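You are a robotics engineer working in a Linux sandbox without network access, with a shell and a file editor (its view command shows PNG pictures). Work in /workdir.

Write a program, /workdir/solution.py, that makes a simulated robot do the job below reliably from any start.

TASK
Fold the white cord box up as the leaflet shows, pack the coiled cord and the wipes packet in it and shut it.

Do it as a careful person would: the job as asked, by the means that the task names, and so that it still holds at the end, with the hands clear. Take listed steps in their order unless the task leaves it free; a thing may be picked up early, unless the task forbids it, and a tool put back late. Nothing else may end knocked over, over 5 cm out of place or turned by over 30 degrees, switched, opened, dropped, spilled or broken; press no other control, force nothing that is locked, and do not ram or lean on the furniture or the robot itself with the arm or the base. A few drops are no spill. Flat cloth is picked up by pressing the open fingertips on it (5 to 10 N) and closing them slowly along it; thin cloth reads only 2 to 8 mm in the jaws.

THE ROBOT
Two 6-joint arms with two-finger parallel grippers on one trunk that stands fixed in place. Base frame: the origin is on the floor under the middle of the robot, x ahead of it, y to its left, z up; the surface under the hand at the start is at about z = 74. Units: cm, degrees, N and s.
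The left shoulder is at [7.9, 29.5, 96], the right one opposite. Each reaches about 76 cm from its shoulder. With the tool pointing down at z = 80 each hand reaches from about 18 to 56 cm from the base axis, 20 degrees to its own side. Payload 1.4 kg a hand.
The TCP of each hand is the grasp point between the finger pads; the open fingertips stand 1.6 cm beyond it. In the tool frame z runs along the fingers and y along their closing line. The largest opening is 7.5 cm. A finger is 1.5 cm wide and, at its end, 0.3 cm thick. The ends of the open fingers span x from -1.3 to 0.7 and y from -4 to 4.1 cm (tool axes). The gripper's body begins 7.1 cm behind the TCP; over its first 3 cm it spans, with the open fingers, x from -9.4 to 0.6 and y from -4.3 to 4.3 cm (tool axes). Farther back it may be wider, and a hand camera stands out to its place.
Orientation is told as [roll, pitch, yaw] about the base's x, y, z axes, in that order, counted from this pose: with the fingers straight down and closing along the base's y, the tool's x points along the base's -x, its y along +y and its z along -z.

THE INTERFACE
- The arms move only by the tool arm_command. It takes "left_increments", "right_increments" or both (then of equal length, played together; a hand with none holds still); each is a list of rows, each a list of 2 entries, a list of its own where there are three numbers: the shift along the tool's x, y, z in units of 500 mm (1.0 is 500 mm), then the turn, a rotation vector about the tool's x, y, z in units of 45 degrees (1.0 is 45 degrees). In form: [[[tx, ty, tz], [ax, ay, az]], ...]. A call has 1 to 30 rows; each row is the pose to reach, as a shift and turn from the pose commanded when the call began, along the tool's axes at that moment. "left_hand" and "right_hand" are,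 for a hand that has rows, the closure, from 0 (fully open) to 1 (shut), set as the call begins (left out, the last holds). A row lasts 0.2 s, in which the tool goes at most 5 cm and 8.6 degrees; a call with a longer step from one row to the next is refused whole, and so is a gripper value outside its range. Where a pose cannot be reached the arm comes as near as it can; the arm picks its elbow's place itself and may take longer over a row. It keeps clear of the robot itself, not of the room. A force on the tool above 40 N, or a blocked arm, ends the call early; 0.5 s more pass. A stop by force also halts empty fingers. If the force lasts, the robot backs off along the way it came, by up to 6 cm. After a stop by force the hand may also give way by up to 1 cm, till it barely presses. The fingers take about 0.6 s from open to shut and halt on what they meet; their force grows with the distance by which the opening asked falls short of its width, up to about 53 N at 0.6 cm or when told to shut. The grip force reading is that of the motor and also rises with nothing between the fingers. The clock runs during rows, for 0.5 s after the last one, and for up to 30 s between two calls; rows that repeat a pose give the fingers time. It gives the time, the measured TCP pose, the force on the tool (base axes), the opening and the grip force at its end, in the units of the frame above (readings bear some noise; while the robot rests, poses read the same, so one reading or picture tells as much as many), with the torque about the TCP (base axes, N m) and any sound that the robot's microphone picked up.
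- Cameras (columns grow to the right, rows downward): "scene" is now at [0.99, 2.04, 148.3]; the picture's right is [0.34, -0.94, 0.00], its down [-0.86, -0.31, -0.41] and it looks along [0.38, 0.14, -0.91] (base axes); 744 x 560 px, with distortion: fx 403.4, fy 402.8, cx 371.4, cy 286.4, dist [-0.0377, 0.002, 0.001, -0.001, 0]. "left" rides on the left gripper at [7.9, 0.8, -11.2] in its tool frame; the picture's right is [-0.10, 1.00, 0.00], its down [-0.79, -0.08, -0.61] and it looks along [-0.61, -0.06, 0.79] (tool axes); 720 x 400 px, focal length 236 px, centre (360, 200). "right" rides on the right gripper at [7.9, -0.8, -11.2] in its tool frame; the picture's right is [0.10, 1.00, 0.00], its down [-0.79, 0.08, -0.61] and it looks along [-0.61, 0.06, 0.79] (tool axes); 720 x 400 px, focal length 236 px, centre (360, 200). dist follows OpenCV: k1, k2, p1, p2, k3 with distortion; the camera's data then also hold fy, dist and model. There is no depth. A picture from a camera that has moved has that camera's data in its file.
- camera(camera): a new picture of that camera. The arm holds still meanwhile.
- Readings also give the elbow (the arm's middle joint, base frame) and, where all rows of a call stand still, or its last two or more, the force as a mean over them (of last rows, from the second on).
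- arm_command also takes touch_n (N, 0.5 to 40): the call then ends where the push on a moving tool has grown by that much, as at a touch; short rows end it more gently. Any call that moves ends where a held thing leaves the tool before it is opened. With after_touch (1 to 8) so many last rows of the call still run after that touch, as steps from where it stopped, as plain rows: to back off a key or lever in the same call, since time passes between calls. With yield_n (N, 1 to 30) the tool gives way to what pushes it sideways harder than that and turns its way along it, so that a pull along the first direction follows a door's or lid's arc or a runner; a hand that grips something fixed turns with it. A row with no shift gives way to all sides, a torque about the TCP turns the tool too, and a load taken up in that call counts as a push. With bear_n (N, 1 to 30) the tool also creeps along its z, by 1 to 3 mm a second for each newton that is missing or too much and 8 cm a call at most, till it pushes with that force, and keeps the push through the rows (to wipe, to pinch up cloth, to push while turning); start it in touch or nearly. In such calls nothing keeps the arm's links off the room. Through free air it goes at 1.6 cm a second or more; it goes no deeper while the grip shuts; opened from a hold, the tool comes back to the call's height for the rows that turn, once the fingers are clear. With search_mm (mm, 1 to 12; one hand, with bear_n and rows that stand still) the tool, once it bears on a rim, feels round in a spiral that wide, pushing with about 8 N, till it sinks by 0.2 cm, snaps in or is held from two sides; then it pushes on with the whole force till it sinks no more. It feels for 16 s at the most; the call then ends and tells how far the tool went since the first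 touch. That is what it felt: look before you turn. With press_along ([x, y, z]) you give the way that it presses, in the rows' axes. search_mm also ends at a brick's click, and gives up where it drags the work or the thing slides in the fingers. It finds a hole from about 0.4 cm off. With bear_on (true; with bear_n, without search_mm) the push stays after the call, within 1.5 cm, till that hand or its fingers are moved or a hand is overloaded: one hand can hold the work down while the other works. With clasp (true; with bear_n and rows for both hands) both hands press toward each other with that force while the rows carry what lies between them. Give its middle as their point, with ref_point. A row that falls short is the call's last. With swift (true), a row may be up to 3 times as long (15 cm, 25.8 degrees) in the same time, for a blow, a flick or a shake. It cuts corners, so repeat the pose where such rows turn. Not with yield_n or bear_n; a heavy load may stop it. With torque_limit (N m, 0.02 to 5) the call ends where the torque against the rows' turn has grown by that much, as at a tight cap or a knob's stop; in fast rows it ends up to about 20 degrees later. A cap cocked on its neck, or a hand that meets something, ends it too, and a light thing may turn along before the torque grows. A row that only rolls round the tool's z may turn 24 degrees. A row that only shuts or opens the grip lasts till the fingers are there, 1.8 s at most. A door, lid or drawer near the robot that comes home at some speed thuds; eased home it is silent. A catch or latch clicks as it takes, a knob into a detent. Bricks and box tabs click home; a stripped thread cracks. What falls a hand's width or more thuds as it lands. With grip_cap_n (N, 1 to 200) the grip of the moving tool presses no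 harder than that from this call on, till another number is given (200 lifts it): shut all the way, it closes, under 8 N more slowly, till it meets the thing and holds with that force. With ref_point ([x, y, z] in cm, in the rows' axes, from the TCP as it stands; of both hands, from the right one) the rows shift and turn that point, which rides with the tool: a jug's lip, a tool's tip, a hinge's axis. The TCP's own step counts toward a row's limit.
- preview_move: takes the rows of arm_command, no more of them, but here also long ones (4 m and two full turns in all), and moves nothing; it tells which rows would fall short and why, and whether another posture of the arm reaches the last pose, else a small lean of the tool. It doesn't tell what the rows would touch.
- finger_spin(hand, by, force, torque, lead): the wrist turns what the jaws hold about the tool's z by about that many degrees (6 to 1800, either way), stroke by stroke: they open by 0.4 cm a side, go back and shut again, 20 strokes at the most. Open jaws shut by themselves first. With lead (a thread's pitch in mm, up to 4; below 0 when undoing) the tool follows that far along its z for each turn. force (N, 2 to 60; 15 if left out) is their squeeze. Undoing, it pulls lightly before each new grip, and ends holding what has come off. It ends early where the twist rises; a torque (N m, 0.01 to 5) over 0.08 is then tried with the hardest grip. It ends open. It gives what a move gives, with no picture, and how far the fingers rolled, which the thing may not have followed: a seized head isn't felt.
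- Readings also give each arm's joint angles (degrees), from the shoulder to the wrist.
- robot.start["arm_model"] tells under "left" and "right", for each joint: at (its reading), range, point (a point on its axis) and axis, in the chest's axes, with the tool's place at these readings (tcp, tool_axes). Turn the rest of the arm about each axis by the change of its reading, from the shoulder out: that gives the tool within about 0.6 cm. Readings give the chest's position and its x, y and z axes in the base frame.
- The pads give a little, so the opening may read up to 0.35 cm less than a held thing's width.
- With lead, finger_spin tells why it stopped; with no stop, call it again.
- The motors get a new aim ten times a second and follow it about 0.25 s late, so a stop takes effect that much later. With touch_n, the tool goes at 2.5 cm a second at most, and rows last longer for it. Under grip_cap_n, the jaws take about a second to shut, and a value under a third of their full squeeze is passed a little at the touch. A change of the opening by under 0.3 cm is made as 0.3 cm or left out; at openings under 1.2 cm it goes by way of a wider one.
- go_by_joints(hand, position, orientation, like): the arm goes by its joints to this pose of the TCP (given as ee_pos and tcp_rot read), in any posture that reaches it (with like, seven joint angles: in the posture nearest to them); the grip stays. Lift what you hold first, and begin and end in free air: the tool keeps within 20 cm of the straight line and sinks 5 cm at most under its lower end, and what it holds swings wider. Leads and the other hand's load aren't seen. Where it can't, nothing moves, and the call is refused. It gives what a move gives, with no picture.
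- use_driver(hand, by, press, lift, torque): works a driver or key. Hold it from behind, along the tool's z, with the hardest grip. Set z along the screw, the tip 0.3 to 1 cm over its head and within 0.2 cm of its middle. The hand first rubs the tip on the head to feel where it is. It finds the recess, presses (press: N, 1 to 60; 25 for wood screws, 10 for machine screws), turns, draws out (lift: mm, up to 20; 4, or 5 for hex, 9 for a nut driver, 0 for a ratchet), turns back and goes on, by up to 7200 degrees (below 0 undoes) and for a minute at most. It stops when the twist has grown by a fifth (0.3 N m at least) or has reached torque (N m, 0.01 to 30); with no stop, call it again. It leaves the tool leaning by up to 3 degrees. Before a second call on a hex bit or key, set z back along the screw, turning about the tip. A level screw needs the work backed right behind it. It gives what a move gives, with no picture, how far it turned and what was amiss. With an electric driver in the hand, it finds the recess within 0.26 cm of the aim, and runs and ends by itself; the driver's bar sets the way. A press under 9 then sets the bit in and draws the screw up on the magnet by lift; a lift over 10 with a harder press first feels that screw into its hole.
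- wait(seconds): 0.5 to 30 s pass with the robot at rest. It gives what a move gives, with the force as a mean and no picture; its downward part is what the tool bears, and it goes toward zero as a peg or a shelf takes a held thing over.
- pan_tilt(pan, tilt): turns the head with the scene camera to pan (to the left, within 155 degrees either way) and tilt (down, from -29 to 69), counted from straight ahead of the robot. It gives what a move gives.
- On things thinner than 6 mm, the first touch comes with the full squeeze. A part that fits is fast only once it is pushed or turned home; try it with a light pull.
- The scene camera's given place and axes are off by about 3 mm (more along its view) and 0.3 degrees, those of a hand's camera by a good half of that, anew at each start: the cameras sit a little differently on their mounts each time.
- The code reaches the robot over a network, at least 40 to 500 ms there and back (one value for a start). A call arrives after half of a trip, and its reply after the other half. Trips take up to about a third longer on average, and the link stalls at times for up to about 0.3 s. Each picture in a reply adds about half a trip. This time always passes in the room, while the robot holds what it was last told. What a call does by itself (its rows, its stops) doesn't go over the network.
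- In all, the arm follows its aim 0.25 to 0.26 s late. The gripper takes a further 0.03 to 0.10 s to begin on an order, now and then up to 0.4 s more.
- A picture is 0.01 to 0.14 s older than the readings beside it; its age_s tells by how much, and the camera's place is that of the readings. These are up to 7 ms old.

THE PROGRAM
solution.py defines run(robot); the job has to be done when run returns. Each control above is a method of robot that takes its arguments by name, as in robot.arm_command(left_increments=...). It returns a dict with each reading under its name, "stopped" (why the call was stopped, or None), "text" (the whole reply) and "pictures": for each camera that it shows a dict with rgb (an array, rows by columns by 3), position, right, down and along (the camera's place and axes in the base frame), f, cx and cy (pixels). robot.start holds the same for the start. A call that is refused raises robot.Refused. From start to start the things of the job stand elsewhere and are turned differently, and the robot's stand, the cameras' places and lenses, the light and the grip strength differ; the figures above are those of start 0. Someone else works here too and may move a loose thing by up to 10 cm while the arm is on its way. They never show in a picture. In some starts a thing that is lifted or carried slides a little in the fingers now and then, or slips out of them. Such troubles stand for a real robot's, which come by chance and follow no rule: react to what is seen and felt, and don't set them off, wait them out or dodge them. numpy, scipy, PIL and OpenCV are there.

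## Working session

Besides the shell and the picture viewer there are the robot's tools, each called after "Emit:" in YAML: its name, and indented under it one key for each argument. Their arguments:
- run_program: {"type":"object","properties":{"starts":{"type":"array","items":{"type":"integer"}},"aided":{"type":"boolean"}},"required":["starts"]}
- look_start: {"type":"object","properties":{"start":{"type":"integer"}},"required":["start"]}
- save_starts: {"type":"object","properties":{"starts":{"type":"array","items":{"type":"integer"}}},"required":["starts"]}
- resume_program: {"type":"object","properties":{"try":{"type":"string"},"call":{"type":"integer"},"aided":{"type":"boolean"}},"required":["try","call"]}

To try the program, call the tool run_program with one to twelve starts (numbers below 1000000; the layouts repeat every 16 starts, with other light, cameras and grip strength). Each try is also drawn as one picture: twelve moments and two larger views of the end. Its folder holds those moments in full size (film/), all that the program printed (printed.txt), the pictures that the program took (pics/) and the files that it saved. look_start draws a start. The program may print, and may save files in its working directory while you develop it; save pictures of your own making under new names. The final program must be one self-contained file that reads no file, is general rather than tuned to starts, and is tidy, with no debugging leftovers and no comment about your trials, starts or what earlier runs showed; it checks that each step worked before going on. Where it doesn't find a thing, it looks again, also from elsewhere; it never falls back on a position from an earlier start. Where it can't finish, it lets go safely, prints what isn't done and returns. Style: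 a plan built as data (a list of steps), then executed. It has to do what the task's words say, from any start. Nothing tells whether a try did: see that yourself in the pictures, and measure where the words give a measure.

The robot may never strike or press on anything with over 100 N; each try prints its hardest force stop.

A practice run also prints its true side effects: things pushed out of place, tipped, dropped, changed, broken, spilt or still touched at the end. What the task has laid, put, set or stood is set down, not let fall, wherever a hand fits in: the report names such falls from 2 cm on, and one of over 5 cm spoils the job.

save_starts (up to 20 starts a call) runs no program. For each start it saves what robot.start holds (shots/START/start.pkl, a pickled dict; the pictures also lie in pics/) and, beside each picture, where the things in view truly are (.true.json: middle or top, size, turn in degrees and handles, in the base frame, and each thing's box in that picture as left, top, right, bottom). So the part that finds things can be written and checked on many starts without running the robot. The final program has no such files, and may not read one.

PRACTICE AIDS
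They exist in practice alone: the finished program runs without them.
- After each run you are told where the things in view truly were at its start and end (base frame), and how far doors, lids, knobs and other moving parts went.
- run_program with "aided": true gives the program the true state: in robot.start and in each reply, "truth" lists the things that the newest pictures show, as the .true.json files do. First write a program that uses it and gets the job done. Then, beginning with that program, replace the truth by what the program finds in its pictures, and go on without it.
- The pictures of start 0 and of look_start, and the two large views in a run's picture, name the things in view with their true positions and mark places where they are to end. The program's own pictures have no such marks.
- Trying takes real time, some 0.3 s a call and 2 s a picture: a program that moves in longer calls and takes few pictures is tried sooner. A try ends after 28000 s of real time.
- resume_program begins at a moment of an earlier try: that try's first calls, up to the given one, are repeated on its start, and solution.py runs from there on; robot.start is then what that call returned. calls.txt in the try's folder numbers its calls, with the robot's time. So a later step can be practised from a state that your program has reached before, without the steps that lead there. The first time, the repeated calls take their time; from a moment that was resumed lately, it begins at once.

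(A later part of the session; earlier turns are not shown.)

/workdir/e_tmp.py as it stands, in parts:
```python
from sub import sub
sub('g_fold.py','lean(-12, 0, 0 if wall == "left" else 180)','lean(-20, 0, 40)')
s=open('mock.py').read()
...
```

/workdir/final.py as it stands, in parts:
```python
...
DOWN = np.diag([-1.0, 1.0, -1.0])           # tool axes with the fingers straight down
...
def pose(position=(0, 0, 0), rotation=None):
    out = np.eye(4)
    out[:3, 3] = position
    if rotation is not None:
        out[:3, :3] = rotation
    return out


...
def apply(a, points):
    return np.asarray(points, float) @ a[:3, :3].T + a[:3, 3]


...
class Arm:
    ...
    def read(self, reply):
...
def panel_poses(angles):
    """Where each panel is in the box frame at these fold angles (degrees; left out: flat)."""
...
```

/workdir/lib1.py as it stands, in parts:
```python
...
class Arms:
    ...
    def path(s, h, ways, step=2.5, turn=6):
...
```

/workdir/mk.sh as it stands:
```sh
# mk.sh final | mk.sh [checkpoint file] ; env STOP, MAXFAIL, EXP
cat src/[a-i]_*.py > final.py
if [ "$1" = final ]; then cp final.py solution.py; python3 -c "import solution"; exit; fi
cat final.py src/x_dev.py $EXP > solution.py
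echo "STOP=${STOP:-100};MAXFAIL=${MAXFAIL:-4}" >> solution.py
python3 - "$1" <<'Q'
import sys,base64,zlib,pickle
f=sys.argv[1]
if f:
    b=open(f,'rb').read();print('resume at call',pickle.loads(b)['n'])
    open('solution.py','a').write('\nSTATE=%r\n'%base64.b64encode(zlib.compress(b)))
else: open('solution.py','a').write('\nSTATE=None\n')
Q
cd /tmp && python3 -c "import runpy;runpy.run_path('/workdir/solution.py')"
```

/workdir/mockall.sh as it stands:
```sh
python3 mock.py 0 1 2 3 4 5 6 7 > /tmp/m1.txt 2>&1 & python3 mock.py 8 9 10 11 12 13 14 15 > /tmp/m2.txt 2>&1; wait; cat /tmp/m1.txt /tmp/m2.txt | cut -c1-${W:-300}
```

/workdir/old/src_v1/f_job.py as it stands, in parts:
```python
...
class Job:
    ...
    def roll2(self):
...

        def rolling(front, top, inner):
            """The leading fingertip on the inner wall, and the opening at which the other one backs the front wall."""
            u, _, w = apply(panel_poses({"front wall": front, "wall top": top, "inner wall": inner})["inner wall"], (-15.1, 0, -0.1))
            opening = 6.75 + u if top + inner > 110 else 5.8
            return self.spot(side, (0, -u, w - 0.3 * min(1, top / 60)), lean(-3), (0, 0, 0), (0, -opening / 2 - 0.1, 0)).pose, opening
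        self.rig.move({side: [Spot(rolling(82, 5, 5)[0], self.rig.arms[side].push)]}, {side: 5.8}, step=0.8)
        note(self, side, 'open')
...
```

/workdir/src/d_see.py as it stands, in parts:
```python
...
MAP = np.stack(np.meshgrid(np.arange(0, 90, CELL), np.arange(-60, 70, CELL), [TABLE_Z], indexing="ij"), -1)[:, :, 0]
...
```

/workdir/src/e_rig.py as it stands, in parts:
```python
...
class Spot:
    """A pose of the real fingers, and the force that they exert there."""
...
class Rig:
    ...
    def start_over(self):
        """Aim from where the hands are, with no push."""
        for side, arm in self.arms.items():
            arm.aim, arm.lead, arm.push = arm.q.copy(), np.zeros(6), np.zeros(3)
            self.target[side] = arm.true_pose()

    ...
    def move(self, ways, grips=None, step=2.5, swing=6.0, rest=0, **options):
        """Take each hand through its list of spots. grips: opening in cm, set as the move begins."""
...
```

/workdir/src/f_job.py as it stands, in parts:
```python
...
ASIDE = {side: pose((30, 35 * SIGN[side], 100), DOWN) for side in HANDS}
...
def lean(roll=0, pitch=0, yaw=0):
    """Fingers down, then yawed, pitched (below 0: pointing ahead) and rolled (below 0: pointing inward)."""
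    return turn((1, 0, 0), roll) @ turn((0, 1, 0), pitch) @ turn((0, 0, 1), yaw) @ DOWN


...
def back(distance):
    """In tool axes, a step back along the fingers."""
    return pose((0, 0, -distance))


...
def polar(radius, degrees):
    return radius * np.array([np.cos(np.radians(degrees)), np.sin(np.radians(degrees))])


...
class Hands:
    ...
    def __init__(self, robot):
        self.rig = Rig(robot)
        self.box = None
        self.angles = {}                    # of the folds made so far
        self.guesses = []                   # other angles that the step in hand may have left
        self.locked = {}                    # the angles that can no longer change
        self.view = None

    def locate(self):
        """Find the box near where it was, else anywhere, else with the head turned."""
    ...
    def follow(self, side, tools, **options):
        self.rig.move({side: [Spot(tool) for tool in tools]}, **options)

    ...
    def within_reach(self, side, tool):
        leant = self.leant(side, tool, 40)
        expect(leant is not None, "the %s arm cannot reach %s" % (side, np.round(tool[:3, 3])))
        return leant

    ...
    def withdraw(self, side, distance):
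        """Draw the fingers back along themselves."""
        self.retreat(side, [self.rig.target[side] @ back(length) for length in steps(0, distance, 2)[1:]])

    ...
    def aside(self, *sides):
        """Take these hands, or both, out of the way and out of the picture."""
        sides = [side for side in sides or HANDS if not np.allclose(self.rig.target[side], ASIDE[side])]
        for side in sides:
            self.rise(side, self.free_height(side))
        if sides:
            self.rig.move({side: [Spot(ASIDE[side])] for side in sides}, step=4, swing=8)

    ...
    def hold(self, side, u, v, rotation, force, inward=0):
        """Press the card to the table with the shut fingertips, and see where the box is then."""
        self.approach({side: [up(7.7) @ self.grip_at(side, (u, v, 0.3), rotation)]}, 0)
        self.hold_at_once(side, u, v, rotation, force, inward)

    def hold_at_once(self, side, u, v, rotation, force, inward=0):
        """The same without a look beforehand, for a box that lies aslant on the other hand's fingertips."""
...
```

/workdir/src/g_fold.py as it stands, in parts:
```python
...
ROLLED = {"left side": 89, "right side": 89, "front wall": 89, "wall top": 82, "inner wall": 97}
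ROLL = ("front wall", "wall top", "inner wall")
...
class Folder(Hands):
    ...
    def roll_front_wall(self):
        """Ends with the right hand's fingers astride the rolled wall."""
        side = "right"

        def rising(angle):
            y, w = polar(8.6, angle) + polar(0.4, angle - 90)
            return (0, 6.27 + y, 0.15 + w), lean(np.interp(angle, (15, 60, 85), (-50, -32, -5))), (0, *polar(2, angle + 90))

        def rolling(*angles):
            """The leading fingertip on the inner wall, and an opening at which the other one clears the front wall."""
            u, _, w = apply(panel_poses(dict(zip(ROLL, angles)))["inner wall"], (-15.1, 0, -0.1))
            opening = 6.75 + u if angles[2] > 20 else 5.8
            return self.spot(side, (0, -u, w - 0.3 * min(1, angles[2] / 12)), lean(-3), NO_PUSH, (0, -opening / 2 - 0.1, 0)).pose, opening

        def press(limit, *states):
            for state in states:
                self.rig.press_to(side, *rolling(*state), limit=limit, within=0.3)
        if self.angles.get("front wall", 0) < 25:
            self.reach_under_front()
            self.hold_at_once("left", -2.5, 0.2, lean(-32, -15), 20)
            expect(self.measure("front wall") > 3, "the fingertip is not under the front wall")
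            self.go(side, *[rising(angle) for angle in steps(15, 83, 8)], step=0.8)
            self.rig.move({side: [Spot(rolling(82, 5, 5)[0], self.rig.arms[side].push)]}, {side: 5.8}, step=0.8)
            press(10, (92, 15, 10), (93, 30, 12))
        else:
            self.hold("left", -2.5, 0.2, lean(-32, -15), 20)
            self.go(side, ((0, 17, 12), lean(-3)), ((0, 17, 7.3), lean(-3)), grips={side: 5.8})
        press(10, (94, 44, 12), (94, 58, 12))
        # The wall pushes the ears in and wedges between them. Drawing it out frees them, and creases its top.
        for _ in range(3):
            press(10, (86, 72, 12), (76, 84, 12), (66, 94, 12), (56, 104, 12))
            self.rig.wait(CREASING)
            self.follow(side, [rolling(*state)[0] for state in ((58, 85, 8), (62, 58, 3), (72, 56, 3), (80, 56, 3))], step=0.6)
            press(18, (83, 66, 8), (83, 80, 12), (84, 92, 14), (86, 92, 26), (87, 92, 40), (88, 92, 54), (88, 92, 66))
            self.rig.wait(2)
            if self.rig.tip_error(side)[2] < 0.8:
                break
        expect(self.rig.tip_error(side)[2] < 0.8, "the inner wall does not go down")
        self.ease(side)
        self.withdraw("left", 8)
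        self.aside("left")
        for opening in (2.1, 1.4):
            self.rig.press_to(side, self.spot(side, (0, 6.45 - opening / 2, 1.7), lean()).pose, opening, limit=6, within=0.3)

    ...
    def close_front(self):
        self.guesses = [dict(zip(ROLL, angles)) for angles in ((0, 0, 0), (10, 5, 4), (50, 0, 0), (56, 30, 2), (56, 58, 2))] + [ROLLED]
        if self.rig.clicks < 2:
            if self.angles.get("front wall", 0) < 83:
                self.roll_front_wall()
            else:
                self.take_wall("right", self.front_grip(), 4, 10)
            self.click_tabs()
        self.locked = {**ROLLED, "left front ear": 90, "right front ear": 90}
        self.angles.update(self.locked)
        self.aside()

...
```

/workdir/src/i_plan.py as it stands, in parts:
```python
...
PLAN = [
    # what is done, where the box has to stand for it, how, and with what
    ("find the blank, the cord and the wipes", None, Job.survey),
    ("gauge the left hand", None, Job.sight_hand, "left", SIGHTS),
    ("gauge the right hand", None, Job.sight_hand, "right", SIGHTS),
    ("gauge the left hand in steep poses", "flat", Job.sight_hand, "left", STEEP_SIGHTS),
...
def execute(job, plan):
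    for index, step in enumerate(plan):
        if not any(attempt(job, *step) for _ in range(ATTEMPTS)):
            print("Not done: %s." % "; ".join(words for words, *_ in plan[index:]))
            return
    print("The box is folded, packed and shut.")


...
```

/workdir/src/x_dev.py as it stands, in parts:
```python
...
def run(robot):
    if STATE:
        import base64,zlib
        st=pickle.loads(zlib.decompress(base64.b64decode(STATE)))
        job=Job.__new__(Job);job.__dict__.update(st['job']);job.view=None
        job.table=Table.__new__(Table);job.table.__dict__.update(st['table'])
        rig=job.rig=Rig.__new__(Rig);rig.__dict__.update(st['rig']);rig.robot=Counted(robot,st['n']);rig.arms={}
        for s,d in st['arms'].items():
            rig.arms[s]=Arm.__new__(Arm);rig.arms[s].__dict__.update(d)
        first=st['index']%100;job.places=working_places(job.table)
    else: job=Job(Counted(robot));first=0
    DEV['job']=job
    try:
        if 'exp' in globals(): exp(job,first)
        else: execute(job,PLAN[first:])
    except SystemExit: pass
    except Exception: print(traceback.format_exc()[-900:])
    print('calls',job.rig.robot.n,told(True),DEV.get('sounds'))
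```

```bash
cd /workdir; sed -n 1,100p mock.py
```

```text
import pickle,json,sys,time,traceback
src=open('final.py').read()
exec(src)
NEAR={1:26,6:30}
FAR=[61,74,63,67,69,67,78,69,62,63,69,64,69,64,63,69]
class Mock:
    class Refused(Exception): pass
    def __init__(s,st):
        s.start=st;s.arms={h:Arm(h,st) for h in HANDS};s.w={h:7.5 for h in HANDS};s.n=0;s.rows=0
    def reply(s):
        r={'stopped':None,'text':''};s.n+=1
        for h,a in s.arms.items():
            r[h+'_ee_pos']=a.command[:3,3];r[h+'_tcp_rot']=Rotation.from_matrix(a.command[:3,:3]@DOWN).as_euler('xyz',degrees=True)
            q=np.zeros(7);q[JOINTS]=a.q;r[h+'_joint angles']=q;r[h+'_gripper_width']=s.w[h];r[h+'_ft_force']=[0,0,0]
        return r
    def arm_command(s,**k):
        for h,a in s.arms.items():
            if h+'_increments' in k:
                c=a.command;s.rows+=len(k[h+'_increments'])
                for t,r in k[h+'_increments']:
                    a.command=c@pose(np.array(t)*50,from_rotvec(np.array(r)*45));a.q,_=a.solve(a.command,a.q,margin=0);c0=a.clearance(a.q);CL[STEP]=min(CL.get(STEP,9),c0);YM[STEP]=max(YM.get(STEP,0),a.chain(a.q)[1][:,1].max())
            if h+'_hand' in k: s.w[h]=7.5*(1-k[h+'_hand'])
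        return s.reply()
    def wait(s,**k): return s.reply()
_expect=expect
def expect(c,m):
    if 'reach' in m or 'follow' in m or 'clasp' in m: _expect(c,m)
def settle(self,*a,**k): pass
Rig.settle=settle;Rig.sight=lambda *a:True;Rig.hand_view=lambda *a:None
Rig.press_to=lambda self,side,tool,opening,limit,within=0:self.move({side:[Spot(tool)]},{side:opening})
RES={'side':80,'ear':80,'wing':88,'back wall':43}
def confirm(self,name,lo,hi):
    self.aside()
    if name=='front wall': self.angles.update(ROLLED)
    else: self.angles[name]=RES.get(name,RES.get(name.split()[-1]))
    self.angles.setdefault('lid',0)
Job.is_packed=lambda *a:True;Hands.confirm=confirm;Hands.locate=lambda s:None;Hands.measure=lambda s,n:10
Job.spot_thing=lambda s,n,v,l=0:(lambda f:f if -85<heading(f)<95 else f@flat_pose(0,0,180))(s.lying[n])
_pd=Job.put_down
def put_down(s,name,tool,o):
    _pd(s,name,tool,o);tools=[tool];s.lying[name]=flat_pose(*(tools[-1]@inverse(s.g))[:2,3],heading(tools[-1]@inverse(s.g)),TABLE_Z);OUT.append('%s->%s'%(name[0],s.lying[name][:2,3].round().astype(int)))
Job.put_down=put_down
_pu=Job.pick_up
def pick_up(s,*a): s.g=_pu(s,*a);return s.g
Job.pick_up=pick_up
_cb=Job.carry_blank
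def cb(s,g): _cb(s,g);OUT.append('carry->%s %.0f'%(s.box[:2,3].round().astype(int),heading(s.box)))
Job.carry_blank=cb
Job.cord_in_box=lambda s:(0.5,-3.8)
RIGHT={8:-20,9:-20}
for s in map(int,sys.argv[1:]) if sys.argv[1:] else range(16):
    st=pickle.load(open(f'shots/{s}/start.pkl','rb'));tr={t['name']:t for t in json.load(open(f'shots/{s}/pics/000_scene.true.json'))['things']}
    for c in HANDS: tr={**{t['name']:t for t in json.load(open(f'shots/{s}/pics/000_{c}.true.json'))['things']},**tr}
    STEP=0;CL={};YM={};job=Job(Mock(st));OUT=[];t0=time.time()
    job.rig.move({side: [Spot(ASIDE[side])] for side in HANDS}, step=4)
    b=tr['white cord box'];job.box=flat_pose(*b['centre'][:2],(b['yaw']+90+180)%360-180,TABLE_Z)
    job.lying={n:flat_pose(*tr[k]['centre'][:2],tr[k]['yaw'],TABLE_Z) for n,k in(('cord','coiled cord'),('wipes','wipes packet'))}
    table=job.table=Table.__new__(Table);table.near=NEAR.get(s,20);table.far=FAR[s];table.right=RIGHT.get(s,min(-24,job.lying['wipes'][1,3]-5))
    def find_mat(v): return (MAP[...,0]>table.near)&(MAP[...,0]<table.far)&(MAP[...,1]>table.right)&(MAP[...,1]<48)
    import inspect,textwrap
    job.places=working_places(table)
    CL={}
    for STEP,st in enumerate(PLAN[1:],1):
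        try:
            if st[1]: job.arrange(st[1])
            st[2](job,*st[3:])
        except Failure as e:
            OUT.append('FAIL[%s: %s @%s]'%(st[0],e,[f.lineno for f in traceback.extract_tb(e.__traceback__)][1:3]));job.let_go()
            job.angles.update(ROLLED if 'roll the' in st[0] else {'back wall':43,'lid':0} if 'raise' in st[0] else {})
    print(s,job.rig.robot.n,job.rig.robot.rows,'%.0fs'%(time.time()-t0),' '.join(OUT),{k:round(float(v),1) for k,v in CL.items() if v<1},'Y',{k:round(float(v)) for k,v in YM.items() if v>40},flush=True)
```

```bash
cd /workdir; cat > /tmp/e3.py <<'Q'
s=open('/workdir/mock.py').read()
s=s.replace("RIGHT={8:-20,9:-20}","RIGHT=dict(enumerate([-28.4,-33.2,-28.4,-23.6,-27.6,-18.4,-33.6,-23.6,-18.8,-18.4,-33.6,-33.2,-22.8,-28.4,-23.6,-28.4]))")
s=s.replace("(MAP[...,1]<48)\n","(MAP[...,1]<table.right+82)\n    table.verge=(MAP[...,0]>table.near)&(MAP[...,0]<table.far)&(MAP[...,1]<table.right+1)&(MAP[...,1]>table.right-8)\n")
s=s.replace("NEAR={1:26,6:30}","NEAR={1:26,6:31.5}")
open('/workdir/mock.py','w').write(s)
s=open('/workdir/src/x_dev.py').read()
s=s.replace("        first=st['index']%100;","""        if not hasattr(job.table,'verge'):
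            t=job.table;t.verge=(MAP[...,0]>t.near)&(MAP[...,0]<t.far)&(MAP[...,1]<t.right+1)&(MAP[...,1]>t.right-8);t.cells=t.cells|t.verge
            job.locked={} if st['index']%100<12 else {**ROLLED,'left front ear':90,'right front ear':90,**({'left back ear':90,'right back ear':90} if st['index']%100>12 else {})}
        first=st['index']%100;""")
open('/workdir/src/x_dev.py','w').write(s)
Q
python3 /tmp/e3.py; bash mk.sh; bash mockall.sh; grep -n "==== step 11" -A200 runs/078_start42/log.txt | cut -d- -f2- | cut -c1-190 | sed -n 28,100p
```

```text
0 419 3309 6s c->[46 45] w->[ 53 -22] carry->[33  0] 0 c->[37  4] w->[29  4] {3: 0.6, 11: -2.2} Y {3: 52, 15: 42, 16: 42, 19: 41}
1 418 3254 3s c->[47 42] w->[ 53 -27] carry->[33  0] 0 c->[37  4] w->[29  4] {11: -2.2} Y {15: 41, 19: 41}
2 418 3261 4s c->[47 42] w->[ 53 -22] carry->[33  0] -0 c->[37  4] w->[29  4] {11: -2.2} Y {15: 42, 19: 41}
3 418 3231 3s c->[47 42] w->[ 53 -22] carry->[33  0] 0 c->[37  4] w->[29  4] {11: -2.2} Y {15: 42, 19: 41}
4 418 3248 3s c->[47 42] w->[ 53 -22] carry->[33  0] -0 c->[37  4] w->[29  4] {11: -2.2} Y {15: 42, 19: 41}
5 418 3235 3s c->[47 42] w->[ 53 -20] carry->[33  3] 0 c->[37  4] w->[29  4] {11: -2.2} Y {15: 42, 19: 41}
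6 419 3274 3s c->[47 42] w->[ 55 -25] carry->[36  0] 0 c->[41  6] w->[33  5] {} Y {15: 42, 19: 42}
7 418 3238 3s c->[47 42] w->[ 53 -22] carry->[33  0] 0 c->[37  4] w->[29  4] {11: -2.2} Y {15: 42, 19: 41}
8 418 3255 4s c->[47 42] w->[ 53 -21] carry->[33  2] -0 c->[37  4] w->[29  4] {11: -2.2} Y {15: 41, 19: 41}
9 418 3265 4s c->[47 42] w->[ 53 -20] carry->[33  3] -0 c->[37  4] w->[29  4] {3: 0.6, 11: -2.2} Y {15: 41, 19: 41}
10 418 3248 3s c->[47 42] w->[ 53 -28] carry->[33  0] -0 c->[37  4] w->[29  4] {11: -2.2} Y {15: 41, 19: 41}
11 418 3240 4s c->[47 42] w->[ 53 -22] carry->[33  0] 0 c->[37  4] w->[29  4] {11: -2.2} Y {0: 41, 15: 41, 19: 41}
12 418 3238 3s c->[47 42] w->[ 53 -22] carry->[33  0] -0 c->[37  4] w->[29  4] {11: -2.2} Y {15: 41, 19: 41}
13 410 3132 3s c->[47 42] w->[ 53 -22] c->[37  4] w->[29  4] {11: -2.2} Y {0: 45, 15: 42, 19: 41}
14 418 3238 4s c->[47 42] w->[ 53 -22] carry->[33  0] -0 c->[37  4] w->[29  4] {11: -2.2} Y {15: 41, 19: 41}
15 418 3238 3s c->[47 42] w->[ 53 -22] carry->[33  0] -0 c->[37  4] w->[29  4] {11: -2.2} Y {15: 42, 19: 41}
312 close_front:1176>roll_front_wall>press:1129  r(0.0 5.0 5.8) e(0.0 -0.1 -0.1) p(-1 -2 -3) w5.83 | Ls79 Rs80 Lf116 Rf118 Lb88 Rb90 F94 T58 I13 | 33.5 -0.1 74.1 y89.2 t0
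313 close_front:1176>roll_front_wall>press:1129  r(0.0 5.0 5.6) e(0.0 -0.7 0.1) p(-1 -2 -3) w5.83 | Ls80 Rs79 Lf116 Rf118 Lb88 Rb90 F94 T59 I13 | 33.5 -0.1 74.1 y89.2 t0
314 close_front:1176>roll_front_wall>press:1129  r(0.0 5.1 5.6) e(0.0 -0.5 0.1) p(-0 -1 -5) w5.83 | Ls80 Rs79 Lf116 Rf116 Lb88 Rb90 F94 T60 I13 | 33.5 -0.1 74.1 y89.2 t0
315 close_front:1176>roll_front_wall>press:1129  r(0.0 5.3 5.7) e(0.0 -0.3 0.2) p(-0 0 -5) w5.83 | Ls80 Rs79 Lf114 Rf115 Lb88 Rb90 F93 T60 I12 | 33.5 -0.1 74.1 y89.2 t0
316 close_front:1176>roll_front_wall>press:1129  r(0.1 5.3 5.6) e(0.1 -0.3 0.1) p(0 2 -5) w5.83 | Ls80 Rs79 Lf114 Rf114 Lb88 Rb90 F93 T61 I12 | 33.5 -0.1 74.1 y89.2 t0
317 close_front:1176>roll_front_wall>press:1129  r(0.2 5.5 5.6) e(0.2 -0.2 0.1) p(0 2 -5) w5.83 | Ls81 Rs80 Lf114 Rf114 Lb88 Rb90 F92 T63 I12 | 33.5 -0.1 74.1 y89.2 t0
318 close_front:1176>roll_front_wall>press:1129  r(0.2 6.1 5.3) e(0.2 -0.3 0.0) p(0 2 -5) w5.87 | Ls83 Rs84 Lf105 Rf104 Lb88 Rb90 F83 T76 I12 | 33.5 -0.1 74.1 y89.2 t0
319 close_front:1176>roll_front_wall>press:1129  r(0.1 6.7 5.1) e(0.1 0.3 -0.1) p(0 2 -5) w5.83 | Ls85 Rs85 Lf98 Rf97 Lb88 Rb90 F77 T82 I12 | 33.5 -0.1 74.1 y89.2 t0
320 close_front:1176>roll_front_wall>press:1129  r(0.1 6.6 5.3) e(0.1 0.2 0.1) p(-0 2 -5) w5.83 | Ls85 Rs85 Lf97 Rf96 Lb88 Rb90 F76 T83 I11 | 33.5 -0.1 74.1 y89.2 t0
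321 close_front:1176>roll_front_wall>press:1129  r(0.1 7.3 5.0) e(0.1 0.1 0.1) p(-0 2 -5) w5.83 | Ls87 Rs88 Lf93 Rf91 Lb88 Rb90 F69 T91 I11 | 33.5 -0.1 74.1 y89.2 t0
322 close_front:1176>roll_front_wall>press:1129  r(0.2 7.8 4.8) e(0.2 -0.2 0.2) p(-0 2 -5) w5.87 | Ls90 Rs90 Lf90 Rf88 Lb88 Rb90 F63 T97 I11 | 33.5 -0.1 74.1 y89.2 t0
323 close_front:1176>roll_front_wall>press:1129  r(0.1 7.8 4.6) e(0.1 -0.1 0.0) p(-0 2 -6) w5.87 | Ls90 Rs90 Lf90 Rf88 Lb88 Rb90 F63 T98 I11 | 33.5 -0.1 74.1 y89.2 t0
325 close_front:1176>roll_front_wall:1145  r(-0.1 7.5 7.3) e(-0.1 0.3 -0.2) p(0 0 0) w5.83 | Ls82 Rs82 Lf89 Rf88 Lb88 Rb90 F72 T65 I2 | 33.5 -0.1 74.1 y89.4 t0
326 close_front:1176>roll_front_wall>press:1129  r(-0.1 6.6 6.4) e(-0.1 0.4 0.0) p(0 0 0) w5.83 | Ls82 Rs82 Lf89 Rf88 Lb88 Rb90 F75 T77 I3 | 33.5 -0.1 74.1 y89.4 t0
327 close_front:1176>roll_front_wall>press:1129  r(-0.1 6.2 6.4) e(-0.1 -0.0 0.0) p(0 -1 -1) w5.83 | Ls82 Rs82 Lf92 Rf91 Lb88 Rb90 F78 T76 I3 | 33.5 -0.1 74.1 y89.4 t0
328 close_front:1176>roll_front_wall>press:1129  r(-0.1 5.2 5.3) e(-0.1 -0.6 0.2) p(0 -1 -1) w5.83 | Ls85 Rs85 Lf102 Rf100 Lb88 Rb90 F86 T79 I6 | 33.5 -0.1 74.1 y89.4 t0
329 close_front:1176>roll_front_wall>press:1129  r(0.0 5.5 5.3) e(0.0 -0.3 0.1) p(0 0 -2) w5.83 | Ls85 Rs85 Lf101 Rf100 Lb88 Rb90 F85 T80 I6 | 33.5 -0.1 74.1 y89.4 t0
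330 close_front:1176>roll_front_wall>press:1129  r(-0.0 5.4 4.4) e(-0.0 -0.2 0.3) p(0 0 -2) w5.83 | Ls90 Rs90 Lf99 Rf97 Lb88 Rb90 F83 T93 I7 | 33.5 -0.1 74.1 y89.4 t0
331 close_front:1176>roll_front_wall>press:1129  r(-0.0 5.5 4.1) e(-0.0 -0.2 -0.0) p(1 0 -3) w5.83 | Ls91 Rs91 Lf99 Rf97 Lb88 Rb90 F84 T95 I8 | 33.5 -0.1 74.1 y89.2 t0
332 close_front:1176>roll_front_wall>press:1129  r(0.1 4.7 4.0) e(0.1 -0.1 0.7) p(1 0 -3) w4.10 | Ls91 Rs91 Lf98 Rf96 Lb88 Rb90 F83 T94 I12 | 33.5 -0.1 74.1 y89.2 t0
333 close_front:1176>roll_front_wall>press:1129  r(-0.0 4.7 3.9) e(-0.0 -0.1 0.5) p(1 -0 -7) w4.10 | Ls92 Rs91 Lf99 Rf97 Lb88 Rb90 F84 T93 I14 | 33.5 -0.1 74.1 y89.2 t0
334 close_front:1176>roll_front_wall>press:1129  r(-0.0 4.7 3.7) e(-0.0 -0.1 0.4) p(1 -0 -10) w4.07 | Ls92 Rs92 Lf99 Rf97 Lb88 Rb90 F84 T92 I16 | 33.5 -0.1 74.1 y89.2 t0
335 close_front:1176>roll_front_wall>press:1129  r(-0.0 4.7 3.6) e(-0.0 -0.1 0.3) p(1 -1 -12) w4.03 | Ls92 Rs92 Lf98 Rf97 Lb88 Rb90 F84 T91 I19 | 33.5 -0.1 74.1 y89.2 t0
336 close_front:1176>roll_front_wall>press:1129  r(-0.0 4.7 3.5) e(-0.0 -0.1 0.2) p(1 -1 -13) w4.03 | Ls92 Rs92 Lf98 Rf97 Lb88 Rb90 F84 T89 I24 | 33.5 -0.1 74.1 y89.2 t0
337 close_front:1176>roll_front_wall>press:1129  r(0.1 4.8 3.3) e(0.1 -0.2 0.7) p(1 -1 -13) w3.92 | Ls92 Rs92 Lf97 Rf96 Lb88 Rb90 F85 T86 I31 | 33.5 -0.1 74.1 y89.2 t0
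338 close_front:1176>roll_front_wall>press:1129  r(-0.1 5.4 -0.0) e(-0.1 0.4 -2.5) p(1 -2 -17) w3.74 | Ls90 Rs90 Lf90 Rf90 Lb88 Rb90 F90 T98 I56 | 33.5 -0.1 74.1 y89.2 t0
339 close_front:1176>roll_front_wall>press:1129  r(0.0 4.6 1.0) e(0.0 -0.3 -1.6) p(1 1 -6) w3.82 | Ls90 Rs90 Lf90 Rf90 Lb88 Rb90 F88 T94 I46 | 33.5 -0.1 74.1 y89.2 t0
340 close_front:1176>roll_front_wall>press:1129  r(0.0 4.7 1.1) e(0.0 -0.3 -1.4) p(1 3 2) w3.85 | Ls90 Rs90 Lf90 Rf90 Lb88 Rb90 F88 T93 I46 | 33.5 -0.1 74.1 y89.2 t0
341 close_front:1176>roll_front_wall>press:1129  r(0.0 4.8 1.3) e(0.0 -0.2 -1.3) p(0 5 2) w3.82 | Ls90 Rs90 Lf90 Rf90 Lb88 Rb90 F88 T92 I48 | 33.5 -0.1 74.1 y89.2 t0
   STOP 342 stopped in row 2 (right hand): the held thing left the tool; the commanded pose is now the measured one
342 close_front:1176>roll_front_wall>press:1129  r(-0.1 5.4 1.6) e(-0.1 0.1 -0.3) p(0 5 2) w3.17 | Ls90 Rs90 Lf90 Rf90 Lb88 Rb90 F88 T96 I55 | 33.5 -0.1 74.1 y89.2 t0
343 close_front:1176>roll_front_wall>press:1129  l(-1.7 -0.3 -0.2) e(-0.4 0.3 -0.5) p(0 0 -20) w0.00 r(-0.2 5.8 1.4) e(-0.2 0.6 -0.5) p(0 5 2) w3.20 | Ls90 Rs90 Lf90 Rf90 Lb88 Rb90 F89 T96 I
344 close_front:1176>roll_front_wall>press:1129  r(-0.1 5.5 1.9) e(-0.1 0.3 0.0) p(0 5 2) w3.20 | Ls90 Rs90 Lf90 Rf90 Lb88 Rb90 F88 T96 I53 | 33.5 -0.1 74.1 y89.2 t0
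345 close_front:1176>roll_front_wall>press:1129  r(-0.2 5.9 1.6) e(-0.2 0.3 0.1) p(0 5 2) w2.63 | Ls90 Rs90 Lf90 Rf90 Lb88 Rb90 F89 T97 I62 | 33.5 -0.1 74.1 y89.0 t0
346 close_front:1176>roll_front_wall>press:1129  r(-0.1 5.8 1.7) e(-0.1 0.3 0.2) p(0 4 -0) w2.63 | Ls90 Rs90 Lf90 Rf90 Lb88 Rb90 F89 T97 I62 | 33.5 -0.1 74.1 y89.0 t0
347 close_front:1176>roll_front_wall>press:1129  r(-0.2 5.8 1.6) e(-0.2 0.2 0.1) p(0 3 -1) w2.63 | Ls90 Rs90 Lf90 Rf90 Lb88 Rb90 F89 T97 I62 | 33.5 -0.1 74.1 y89.0 t0
348 close_front:1176>roll_front_wall>press:1129  r(-0.1 5.6 1.6) e(-0.1 0.0 0.1) p(0 3 -2) w2.59 | Ls90 Rs90 Lf90 Rf90 Lb88 Rb90 F89 T97 I60 | 33.5 -0.1 74.1 y89.0 t0
350 close_front:1176>roll_front_wall>ease:943  r(-0.0 5.1 1.7) e(-0.0 -0.4 0.2) p(0 0 0) w2.59 | Ls90 Rs90 Lf90 Rf90 Lb88 Rb90 F88 T96 I54 | 33.5 -0.1 74.1 y89.0 t0
351 withdraw:959>retreat>ease:943  l(-1.6 -0.5 0.0) e(-0.3 0.0 -0.3) p(0 0 0) w0.00 | Ls90 Rs90 Lf90 Rf90 Lb88 Rb90 F88 T96 I54 | 33.5 -0.1 74.1 y89.0 t0
## Could not roll the front wall over the ears till its tabs click: a move was cut short: left hand out of reach, approached as far as the arm can: row 7 (row 7: the arm would meet the other
352 let_go:1602>withdraw>retreat:950  l(-1.6 3.2 5.7) e(0.0 0.0 -0.3) p(0 0 0) w0.00 | Ls90 Rs90 Lf90 Rf90 Lb88 Rb90 F88 T96 I54 | 33.5 -0.1 74.1 y89.0 t0
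353 let_go:1601  r(0.0 5.1 1.6) e(0.1 0.0 -0.0) p(0 0 0) w6.12 | Ls82 Rs82 Lf89 Rf89 Lb88 Rb90 F60 T58 I33 | 33.5 0.2 74.2 y89.2 t0
354 let_go:1602>withdraw>retreat:950  r(0.2 5.3 8.5) e(0.2 -0.2 -0.1) p(0 0 0) w6.12 | Ls81 Rs82 Lf89 Rf89 Lb88 Rb90 F54 T58 I33 | 33.6 0.4 74.2 y89.6 t0
355 aside:975>rise>retreat:950  l(-1.5 3.2 7.9) e(0.1 0.0 -0.1) p(0 0 0) w0.00 | Ls81 Rs82 Lf89 Rf89 Lb88 Rb90 F54 T58 I33 | 33.6 0.4 74.2 y89.6 t0
356 let_go:1603>aside:977  l(-3.4 34.7 25.1) e(0.4 -0.5 0.7) p(0 0 0) w0.00 r(-2.7 34.8 24.7) e(0.3 0.1 0.3) p(0 0 0) w6.12 | Lb88 F54 T58 I33 | 33.6 0.4 74.2 y89.5 t0
==== end 11 False Lb88 F54 T58 I33 | 33.6 0.4 74.2 y89.5 t0 W(53.1 -27.6 74.8 y0 t0)
##   at call 358 Lb88 F54 T58 I33 | 33.6 0.4 74.2 y89.5 t0
355:==== step 11 roll the front wall over the ears till its tabs click call 358 t 975
359 LOC 33.5 0.2 y89.5 Ls82 Rs81 Lf103 Rf99 Lb86 Rb87 F53 T63 I17 || T58 I33 | 33.6 0.4 74.2 y0.0 t0 C(47.0 41.1 74.8 y-101 t0) W(53.1 -27.6 74.8 y0 t0)
360 roll_front_wall:1138>hold>approach:981  l(-2.5 0.9 7.6) e(-1.0 0.7 -0.4) p(0 0 0) w0.00 | Ls81 Rs82 Lf89 Rf89 Lb88 Rb90 F54 T58 I33 | 33.6 0.4 74.2 y89.6 t0
361 LOC 33.5 0.2 y89.5 Ls82 Rs80 Lf101 Rf99 Lb86 Rb87 F56 T50 I37 || Ls81 Rs82 Lf89 Rf89 Lb88 Rb90 F54 T58 I33 | 33.6 0.4 74.2 y89.6 t0 C(47.0 41.1 74.8 y-101 t0) W(53.1 -27.6 74.8 y0 t0)
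362 roll_front_wall:1138>hold>hold_at_once:997  l(-2.2 0.4 1.7) e(-0.7 0.2 -0.3) p(0 0 0) w0.00 | Ls81 Rs82 Lf89 Rf89 Lb88 Rb90 F54 T58 I33 | 33.6 0.4 74.2 y89.6 t0
363 roll_front_wall:1138>hold>hold_at_once:998  l(-2.0 0.6 -0.2) e(-0.5 0.4 -0.5) p(0 0 -20) w0.00 | Ls81 Rs82 Lf89 Rf89 Lb88 Rb86 F54 T58 I33 | 33.6 0.4 74.1 y89.6 t0
364 LOC 33.5 0.2 y89.3 Ls82 Rs80 Lf103 Rf100 Lb85 Rb87 F55 T54 I15 || Ls81 Rs82 Lf89 Rf89 Lb88 Rb86 F54 T58 I33 | 33.6 0.4 74.1 y89.6 t0 W(53.1 -27.6 74.8 y0 t0)
365 close_front:1176>roll_front_wall:1139  r(-0.7 17.3 7.2) e(-0.7 0.3 -0.1) p(0 0 0) w5.83 | Ls81 Rs82 Lf89 Rf89 Lb88 Rb86 F54 T58 I33 | 33.6 0.4 74.1 y89.6 t0
366 close_front:1176>roll_front_wall>press:1129  r(0.0 5.6 6.8) e(0.0 0.0 0.0) p(0 0 0) w5.83 | Ls81 Rs82 Lf89 Rf89 Lb88 Rb86 F54 T58 I33 | 33.6 0.4 74.1 y89.6 t0
367 close_front:1176>roll_front_wall>press:1129  r(-0.0 5.2 5.8) e(-0.0 0.0 -0.1) p(0 0 0) w5.83 | Ls81 Rs82 Lf89 Rf89 Lb88 Rb86 F54 T58 I33 | 33.6 0.4 74.1 y89.6 t0
368 close_front:1176>roll_front_wall>press:1129  r(0.0 5.6 5.5) e(0.0 -0.1 -0.0) p(0 0 0) w5.83 | Ls81 Rs82 Lf89 Rf89 Lb88 Rb86 F54 T58 I33 | 33.6 0.4 74.1 y89.6 t0
369 close_front:1176>roll_front_wall>press:1129  r(-0.0 6.5 5.0) e(-0.0 0.1 -0.2) p(0 0 0) w5.83 | Ls81 Rs82 Lf89 Rf89 Lb88 Rb86 F54 T58 I33 | 33.6 0.4 74.1 y89.6 t0
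370 close_front:1176>roll_front_wall>press:1129  r(-0.1 7.2 4.8) e(-0.1 0.0 -0.1) p(0 0 0) w5.83 | Ls81 Rs82 Lf89 Rf89 Lb88 Rb86 F54 T58 I33 | 33.6 0.4 74.1 y89.6 t0
371 close_front:1176>roll_front_wall>press:1129  r(-0.1 8.0 4.4) e(-0.1 0.1 -0.1) p(0 0 0) w5.83 | Ls81 Rs82 Lf89 Rf89 Lb88 Rb86 F52 T58 I33 | 33.6 0.4 74.1 y89.6 t0
373 close_front:1176>roll_front_wall:1145  r(-0.0 7.2 7.4) e(-0.0 -0.0 -0.1) p(0 0 0) w5.83 | Ls81 Rs82 Lf89 Rf89 Lb88 Rb86 F47 T51 I29 | 33.6 0.4 74.1 y89.6 t0
374 close_front:1176>roll_front_wall>press:1129  r(0.1 6.1 6.5) e(0.1 -0.1 0.1) p(0 0 0) w5.83 | Ls81 Rs82 Lf89 Rf89 Lb88 Rb86 F47 T51 I29 | 33.6 0.4 74.1 y89.6 t0
375 close_front:1176>roll_front_wall>press:1129  r(-0.1 5.9 5.1) e(-0.1 0.1 0.0) p(0 0 0) w5.83 | Ls81 Rs82 Lf89 Rf89 Lb88 Rb86 F47 T51 I29 | 33.6 0.4 74.1 y89.6 t0
376 close_front:1176>roll_front_wall>press:1129  r(-0.1 6.1 4.4) e(-0.1 0.5 0.3) p(0 0 0) w5.83 | Ls81 Rs82 Lf89 Rf89 Lb88 Rb86 F42 T60 I30 | 33.6 0.4 74.1 y89.6 t0
377 close_front:1176>roll_front_wall>press:1129  r(-0.2 6.3 4.0) e(-0.2 0.6 -0.1) p(0 -1 -2) w5.83 | Ls81 Rs82 Lf89 Rf89 Lb88 Rb86 F36 T70 I33 | 33.6 0.4 74.1 y89.6 t0
378 close_front:1176>roll_front_wall>press:1129  r(-0.1 6.0 4.2) e(-0.1 0.3 0.1) p(0 -2 -1) w5.83 | Ls81 Rs82 Lf89 Rf89 Lb88 Rb86 F39 T74 I33 | 33.6 0.4 74.1 y89.6 t0
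379 close_front:1176>roll_front_wall>press:1129  r(-0.1 5.6 4.3) e(-0.1 -0.1 0.2) p(-0 -3 -2) w5.83 | Ls81 Rs82 Lf89 Rf89 Lb88 Rb86 F43 T78 I34 | 33.6 0.4 74.1 y89.6 t0
380 close_front:1176>roll_front_wall>press:1129  r(-0.1 5.3 4.5) e(-0.1 0.5 1.2) p(-0 -3 -2) w4.07 | Ls83 Rs83 Lf105 Rf104 Lb88 Rb86 F56 T80 I31 | 33.6 0.4 74.1 y89.6 t0
381 close_front:1176>roll_front_wall>press:1129  r(-0.1 5.5 4.3) e(-0.1 0.6 1.0) p(0 -5 -9) w4.10 | Ls84 Rs84 Lf103 Rf102 Lb88 Rb86 F53 T87 I26 | 33.6 0.4 74.1 y89.6 t0
382 close_front:1176>roll_front_wall>press:1129  r(-0.2 7.3 1.3) e(-0.2 2.5 -2.0) p(0 -8 -15) w4.10 | Ls86 Rs86 Lf93 Rf93 Lb88 Rb86 F6 T115 I42 | 33.6 0.4 74.1 y89.6 t0
383 close_front:1176>roll_front_wall>press:1129  r(-0.3 2.3 1.2) e(-0.3 -2.5 -2.1) p(-1 -10 -5) w4.03 | Ls81 Rs82 Lf98 Rf98 Lb88 Rb86 F19 T98 I40 | 33.6 0.4 74.1 y89.6 t0
## Could not roll the front wall over the ears till its tabs click: a move was cut short: right hand out of reach, approached as far as the arm can: row 1 (row 1: the arm would meet the othe
```

```bash
cd /workdir; cat src/b_arm.py; cat runs/080_start0/printed.txt | head -60; cat runs/079_start39/printed.txt | head -30
```

```text
# ---------------------------------------------------------------- one arm

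JOINTS = [0, 1, 3, 4, 5, 6]                 # the readings' joints that really move
FRICTION = np.array([0.40, 1.25, 0.85, 0.70, 0.62, 0.65])   # degrees a joint trails its command
STIFFNESS = np.array([80.0, 80.0, 80.0, 10.0, 10.0, 10.0])  # N m a radian
TRAIL_BIAS = np.array([0.0, 0.0, -0.2, 0.0, 0.0, 0.0])
# Prior spread of: joint offsets (6), base turn and shift (6), tool turn and shift (6), backlash (6)
ERROR_SPREAD = np.array([2, 3, 3, 3, 3, 3, .7, 1.2, .7, 1.5, 1, 1, 1.5, .5, 2, .25, .25, .25, .25, .05, .05, .1, .1, .15])
STAND = (14.4, 85.0)                        # x of the front and z of the top of the robot's own stand
BERTH = 1.0                                 # how far the hands are to stay from it
HAND_BALLS = np.array([(8.3, 0, -12.7, 3.2), (-2, 2.2, -4.4, 5.4), (-2, -2.2, -4.4, 5.4), (-8.2, 0, -9.5, 5.5)])    # x, y, z, radius


class Arm:
    """Kinematics of one arm, and the learned difference between its readings and its true pose."""

    def __init__(self, side, start):
        model = start["arm_model"][side]
        chest = pose(start["chest position"], np.array(start["chest axes"], float).T)
        self.side = side
        self.zero = np.array(model["at"], float)[JOINTS]
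        self.limits = np.array(model["range"], float)[JOINTS]
        self.points = apply(chest, np.array(model["point"])[JOINTS])
        self.axes = np.array(model["axis"], float)[JOINTS] @ chest[:3, :3].T
        self.axes /= np.linalg.norm(self.axes, axis=1)[:, None]
        self.home = chest @ pose(model["tcp"], Rotation.from_matrix(np.array(model["tool_axes"]).T).as_matrix())
        self.cross = np.array([[[0, -z, y], [z, 0, -x], [-y, x, 0]] for x, y, z in self.axes])
        self.cross2 = self.cross @ self.cross
        self.error = np.zeros(len(ERROR_SPREAD))
        self.sightings = []
        self.play = np.zeros(6)             # the side, -1 to 1, from which each joint came
        self.lead = np.zeros(6)             # how far each joint's command is ahead of its aim
        self.push = np.zeros(3)             # the force that the fingertips are to exert
        self.q = None
        self.read(start)
        self.command = self.reading
        self.aim = self.sent = self.q.copy()

    def read(self, reply):
        self.reading = pose(reply[self.side + "_ee_pos"], rpy(*reply[self.side + "_tcp_rot"]))
        q = self.solve(self.reading, np.array(reply[self.side + "_joint angles"], float)[JOINTS], margin=-9)[0]
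        self.moved = np.zeros(6) if self.q is None else q - self.q
        self.play = np.clip(self.play + self.moved / 0.3, -1, 1)
        self.q = q
        self.width = reply[self.side + "_gripper_width"]
        self.force = np.array(reply[self.side + "_ft_force"], float)

    def chain(self, q):
        """The nominal tool pose, and each joint's point and axis."""
        angles = np.radians(q - self.zero)
        turns = np.eye(3) + np.sin(angles)[:, None, None] * self.cross + (1 - np.cos(angles))[:, None, None] * self.cross2
        rotation, shift, points, axes = np.eye(3), np.zeros(3), [], []
        for point, axis, step in zip(self.points, self.axes, turns):
            points.append(rotation @ point + shift)
            axes.append(rotation @ axis)
            rotation = rotation @ step
            shift = points[-1] - rotation @ point
        return pose(shift, rotation) @ self.home, np.array(points), np.array(axes)

    def solve(self, target, seed, margin=2.5):
        """Joint angles for a nominal pose, and by how much (cm) they miss it."""
        q = np.array(seed, float)
        for _ in range(40):
            tool, points, axes = self.chain(q)
            gap = np.r_[target[:3, 3] - tool[:3, 3], 0.2 * to_rotvec(target[:3, :3] @ tool[:3, :3].T)]
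            if np.linalg.norm(gap) < 2e-3:
                break
            jacobian = np.r_[np.radians(np.cross(axes, tool[:3, 3] - points).T), 0.2 * axes.T]
            step = np.linalg.solve(jacobian.T @ jacobian + 1e-4 * np.eye(6), jacobian.T @ gap)
            moved = np.clip(q + step * min(1, 25 / np.abs(step).max()), self.limits[:, 0] + margin, self.limits[:, 1] - margin)
            if np.abs(moved - q).max() < 1e-3:
                break
            q = moved
        return q, np.linalg.norm(gap)

    def base_error(self, error):
        return pose(self.points[0]) @ small_pose(error[6:12]) @ pose(-self.points[0])

    def seen_pose(self, q, play, error):
        return self.base_error(error) @ self.chain(q + error[:6] - error[18:] * play)[0] @ small_pose(error[12:18])

    def true_pose(self):
        return self.seen_pose(self.q, self.play, self.error)

    def joints_for(self, target, seed):
        """Joint readings at which the real fingers are at the target (backlash aside), and the miss."""
        nominal = inverse(self.base_error(self.error)) @ target @ inverse(small_pose(self.error[12:18]))
        offset = self.error[:6]
        self.limits += offset[:, None]
        q, miss = self.solve(nominal, seed + offset)
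        self.limits -= offset[:, None]
        return q - offset, miss

    def clearance(self, q):
        """How far the hand stays from the robot's stand."""
        centres = apply(self.chain(q)[0], HAND_BALLS[:, :3])[:, ::2]
        return (np.linalg.norm(np.maximum(centres - STAND, 0), axis=1) - HAND_BALLS[:, 3]).min()

    def learn(self):
        """Fit the error model to all sightings: (joints, play, seen tool pose, weight matrix)."""
        def misfit(x):
            error = x * ERROR_SPREAD
            rows = [x]
            for q, play, seen, weight in self.sightings:
                gap = inverse(seen) @ self.seen_pose(q, play, error)
                rows.append(weight @ np.r_[to_rotvec(gap[:3, :3]), gap[:3, 3]])
            return np.concatenate(rows)
        fit = least_squares(misfit, self.error / ERROR_SPREAD, loss="soft_l1", f_scale=2.0, max_nfev=12)
        self.error = fit.x * ERROR_SPREAD

    def commands(self, path, pushes):
        """Nominal poses to command so that the real fingers follow the path and push, soft joints and all."""
        out = []
        for target, self.push in zip(path, pushes):
            q, miss = self.joints_for(target, self.aim)
            if miss > 0.25:
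                raise Failure("the %s arm cannot reach %s" % (self.side, np.round(target[:3, 3], 1)))
            self.lead = np.clip(self.lead + (q - self.aim) * FRICTION / 0.15, -FRICTION, FRICTION)
            self.aim = q
            out.append(self.command_now())
        return out

    def give(self):
        """Degrees that each joint gives way for each newton at the fingertips."""
        tool, points, axes = self.chain(self.aim)
        return np.degrees(np.cross(axes, apply(tool, (0, 0, TIP)) - points) / 100 / STIFFNESS[:, None])

    def command_now(self):
        self.sent = self.aim + self.lead + self.error[18:] * np.clip(self.lead / FRICTION, -1, 1) + self.give() @ self.push
        return self.chain(np.clip(self.sent + TRAIL_BIAS, self.limits[:, 0] + 0.7, self.limits[:, 1] - 0.7))[0]

    def tip_stiffness(self):
        """Force at the fingertips for each cm that they are pushed aside."""
        tool, points, axes = self.chain(self.aim)
        levers = np.cross(axes, apply(tool, (0, 0, TIP)) - points)
        return np.linalg.inv(levers.T @ (levers / STIFFNESS[:, None]) / 100)

    def adapt(self, limit):
        """Tell the load on the fingertips from the joints' friction, and aim anew with it."""
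        give, ahead = self.give(), self.sent - self.q
        load = np.clip(give @ self.push, ahead - FRICTION, ahead + FRICTION)
        load = np.where(self.moved * np.sign(self.lead) > 0.1, ahead - np.sign(self.lead) * FRICTION, load)
        push = np.linalg.lstsq(give / FRICTION[:, None], load / FRICTION, rcond=None)[0]
        rest = np.clip(load - give @ push, -FRICTION, FRICTION)
        self.push = np.minimum(push * min(1, limit / (np.linalg.norm(push) + 1e-9)), (limit, limit, 2))
        gap = self.aim + self.error[18:] * self.play - self.q
        self.lead = np.sign(np.where(np.abs(gap) > 0.06, gap, self.lead)) * FRICTION + 0.9 * rest
        return self.command_now()

    def correct(self):
        """The next command that takes the joints from where they stick to their aim."""
        gap = self.aim + self.error[18:] * self.play - self.q
        for j in range(6):
            if abs(gap[j]) > 0.06:
                same_way = gap[j] * self.lead[j] > 0
                self.lead[j] = self.lead[j] + gap[j] if same_way else np.sign(gap[j]) * FRICTION[j] * 0.95
        self.lead = np.clip(self.lead, -2.5 * FRICTION, 2.5 * FRICTION)
        return self.command_now()

start [32.72, 22.31, 100.12] [0.1, -0.3, -0.3] None []
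far [41.03, 22.0, 100.09] [-0.1, -1.5, 0.1] None ['left hand out of reach, approached as far as the arm can: row 3 (row 3: joint 4 at its end (1 is at the shoulder); short by 3.7 cm and 0.0 degrees)']
zero [40.81, 22.1, 100.13] [0.0, -1.0, -0.1] None []
back [13.84, 22.23, 100.02] [-1.2, -1.6, -2.3] None []
zero [13.48, 22.17, 100.01] [-0.9, -1.0, -0.5] None []
meet [12.96, 0.44, 99.74] [-0.1, 0.0, -1.0] None []
zero [12.99, 0.24, 99.81] [-0.3, -0.1, -0.6] None []
back [13.49, 21.93, 99.9] [-0.7, -1.5, 1.9] None []
Could not fold the lid's right wing: a move was cut short: left hand out of reach, approached as far as the arm can: row 1 (row 1: the arm can't take that pose from this posture; short by 0.0 cm and 3.0 degrees).
  at call 471 Lf90 F90 T81 I98 P-6 | 43.6 -8.0 74.1 y97.4 t0
calls 471 Lf90 F90 T81 I98 P-6 | 43.6 -8.0 74.1 y97.4 t0 C(47.6 39.9 74.8 y-107 t0) W(55.6 -18.2 74.8 y-180 t0) None
```

```bash
cd /workdir; cat > /tmp/e4.py <<'Q'
import sys; sys.path.insert(0,'/workdir'); from sub import sub
sub('g_fold.py','''self.hold_at_once("left", -2.5, 0.2, lean(-32, -15), 20)''','''self.hold_at_once("left", -1.5, 0.6, lean(-32), 20)''')
sub('g_fold.py','''self.hold("left", -2.5, 0.2, lean(-32, -15), 20)''','''self.hold("left", -1.5, 0.6, lean(-32), 20)''')
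sub('g_fold.py','''        side = "right"

        def rising(angle):
            y, w = polar(8.6''','''        side, curl = "right", self.curl

        def rising(angle):
            y, w = polar(8.6''')
sub('g_fold.py','''        def rolling(*angles):
            """The leading fingertip on the inner wall, and an opening at which the other one clears the front wall."""
            u, _, w = apply(panel_poses(dict(zip(ROLL, angles)))["inner wall"], (-15.1, 0, -0.1))
            opening = 6.75 + u if angles[2] > 20 else 5.8
''','''        def rolling(front, top, inner):
            """The leading fingertip on the inner wall, and an opening at which the other one clears the front wall."""
            angles = front, top, max(inner, curl)
            u, _, w = apply(panel_poses(dict(zip(ROLL, angles)))["inner wall"], (-15.1, 0, -0.1))
            opening = 6.75 + u if inner > 20 else 5.8
''')
sub('g_fold.py','''((0, 17, 7.3), lean(-3)), grips={side: 5.8})
''','''((0, 17, 7.3), lean(-3)), grips={side: 5.8})
            press(10, (48, 58, 12), (72, 52, 12))
''')
sub('g_fold.py','''            press(18, (83, 66, 8),''','''            self.curl = 25
            press(18, (83, 66, 8),''')
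sub('g_fold.py','''        self.withdraw("left", 8)
        self.aside("left")
''','''        self.rig.move({"left": [Spot(self.rig.target["left"], (0, 0, -9))]})
        self.follow("left", [self.within_reach("left", self.rig.target["left"] @ back(8))])
        self.aside("left")
''')
sub('f_job.py','''        self.view = None

    def locate''','''        self.curl = 0                       # the set that the inner wall has taken, which pictures hardly show
        self.view = None

    def locate''')
sub('g_fold.py','''(56, 30, 2), (56, 58, 2))]''','''(56, 30, 2), (56, 58, self.curl))]''')
s=open('/workdir/src/x_dev.py').read()
s=s.replace("        first=st['index']%100;","        job.__dict__.setdefault('curl',0)\n        first=st['index']%100;")
open('/workdir/src/x_dev.py','w').write(s)
Q
python3 /tmp/e4.py; cat > /tmp/x1.py <<'Q'

def exp(job,first):
    r=job.rig;r.robot.n=358
    for s,a in r.arms.items():
        a.read(r.robot.start);a.command=pose(ASIDE[s][:3,3],DOWN)
    r.start_over();job.curl=25;job.angles.update({'front wall':82,'wall top':5,'inner wall':5})
    execute(job,PLAN[11:12])
Q
EXP=/tmp/x1.py bash mk.sh runs/078_start42/ck_11.pkl
```

```text
resume at call 285
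```

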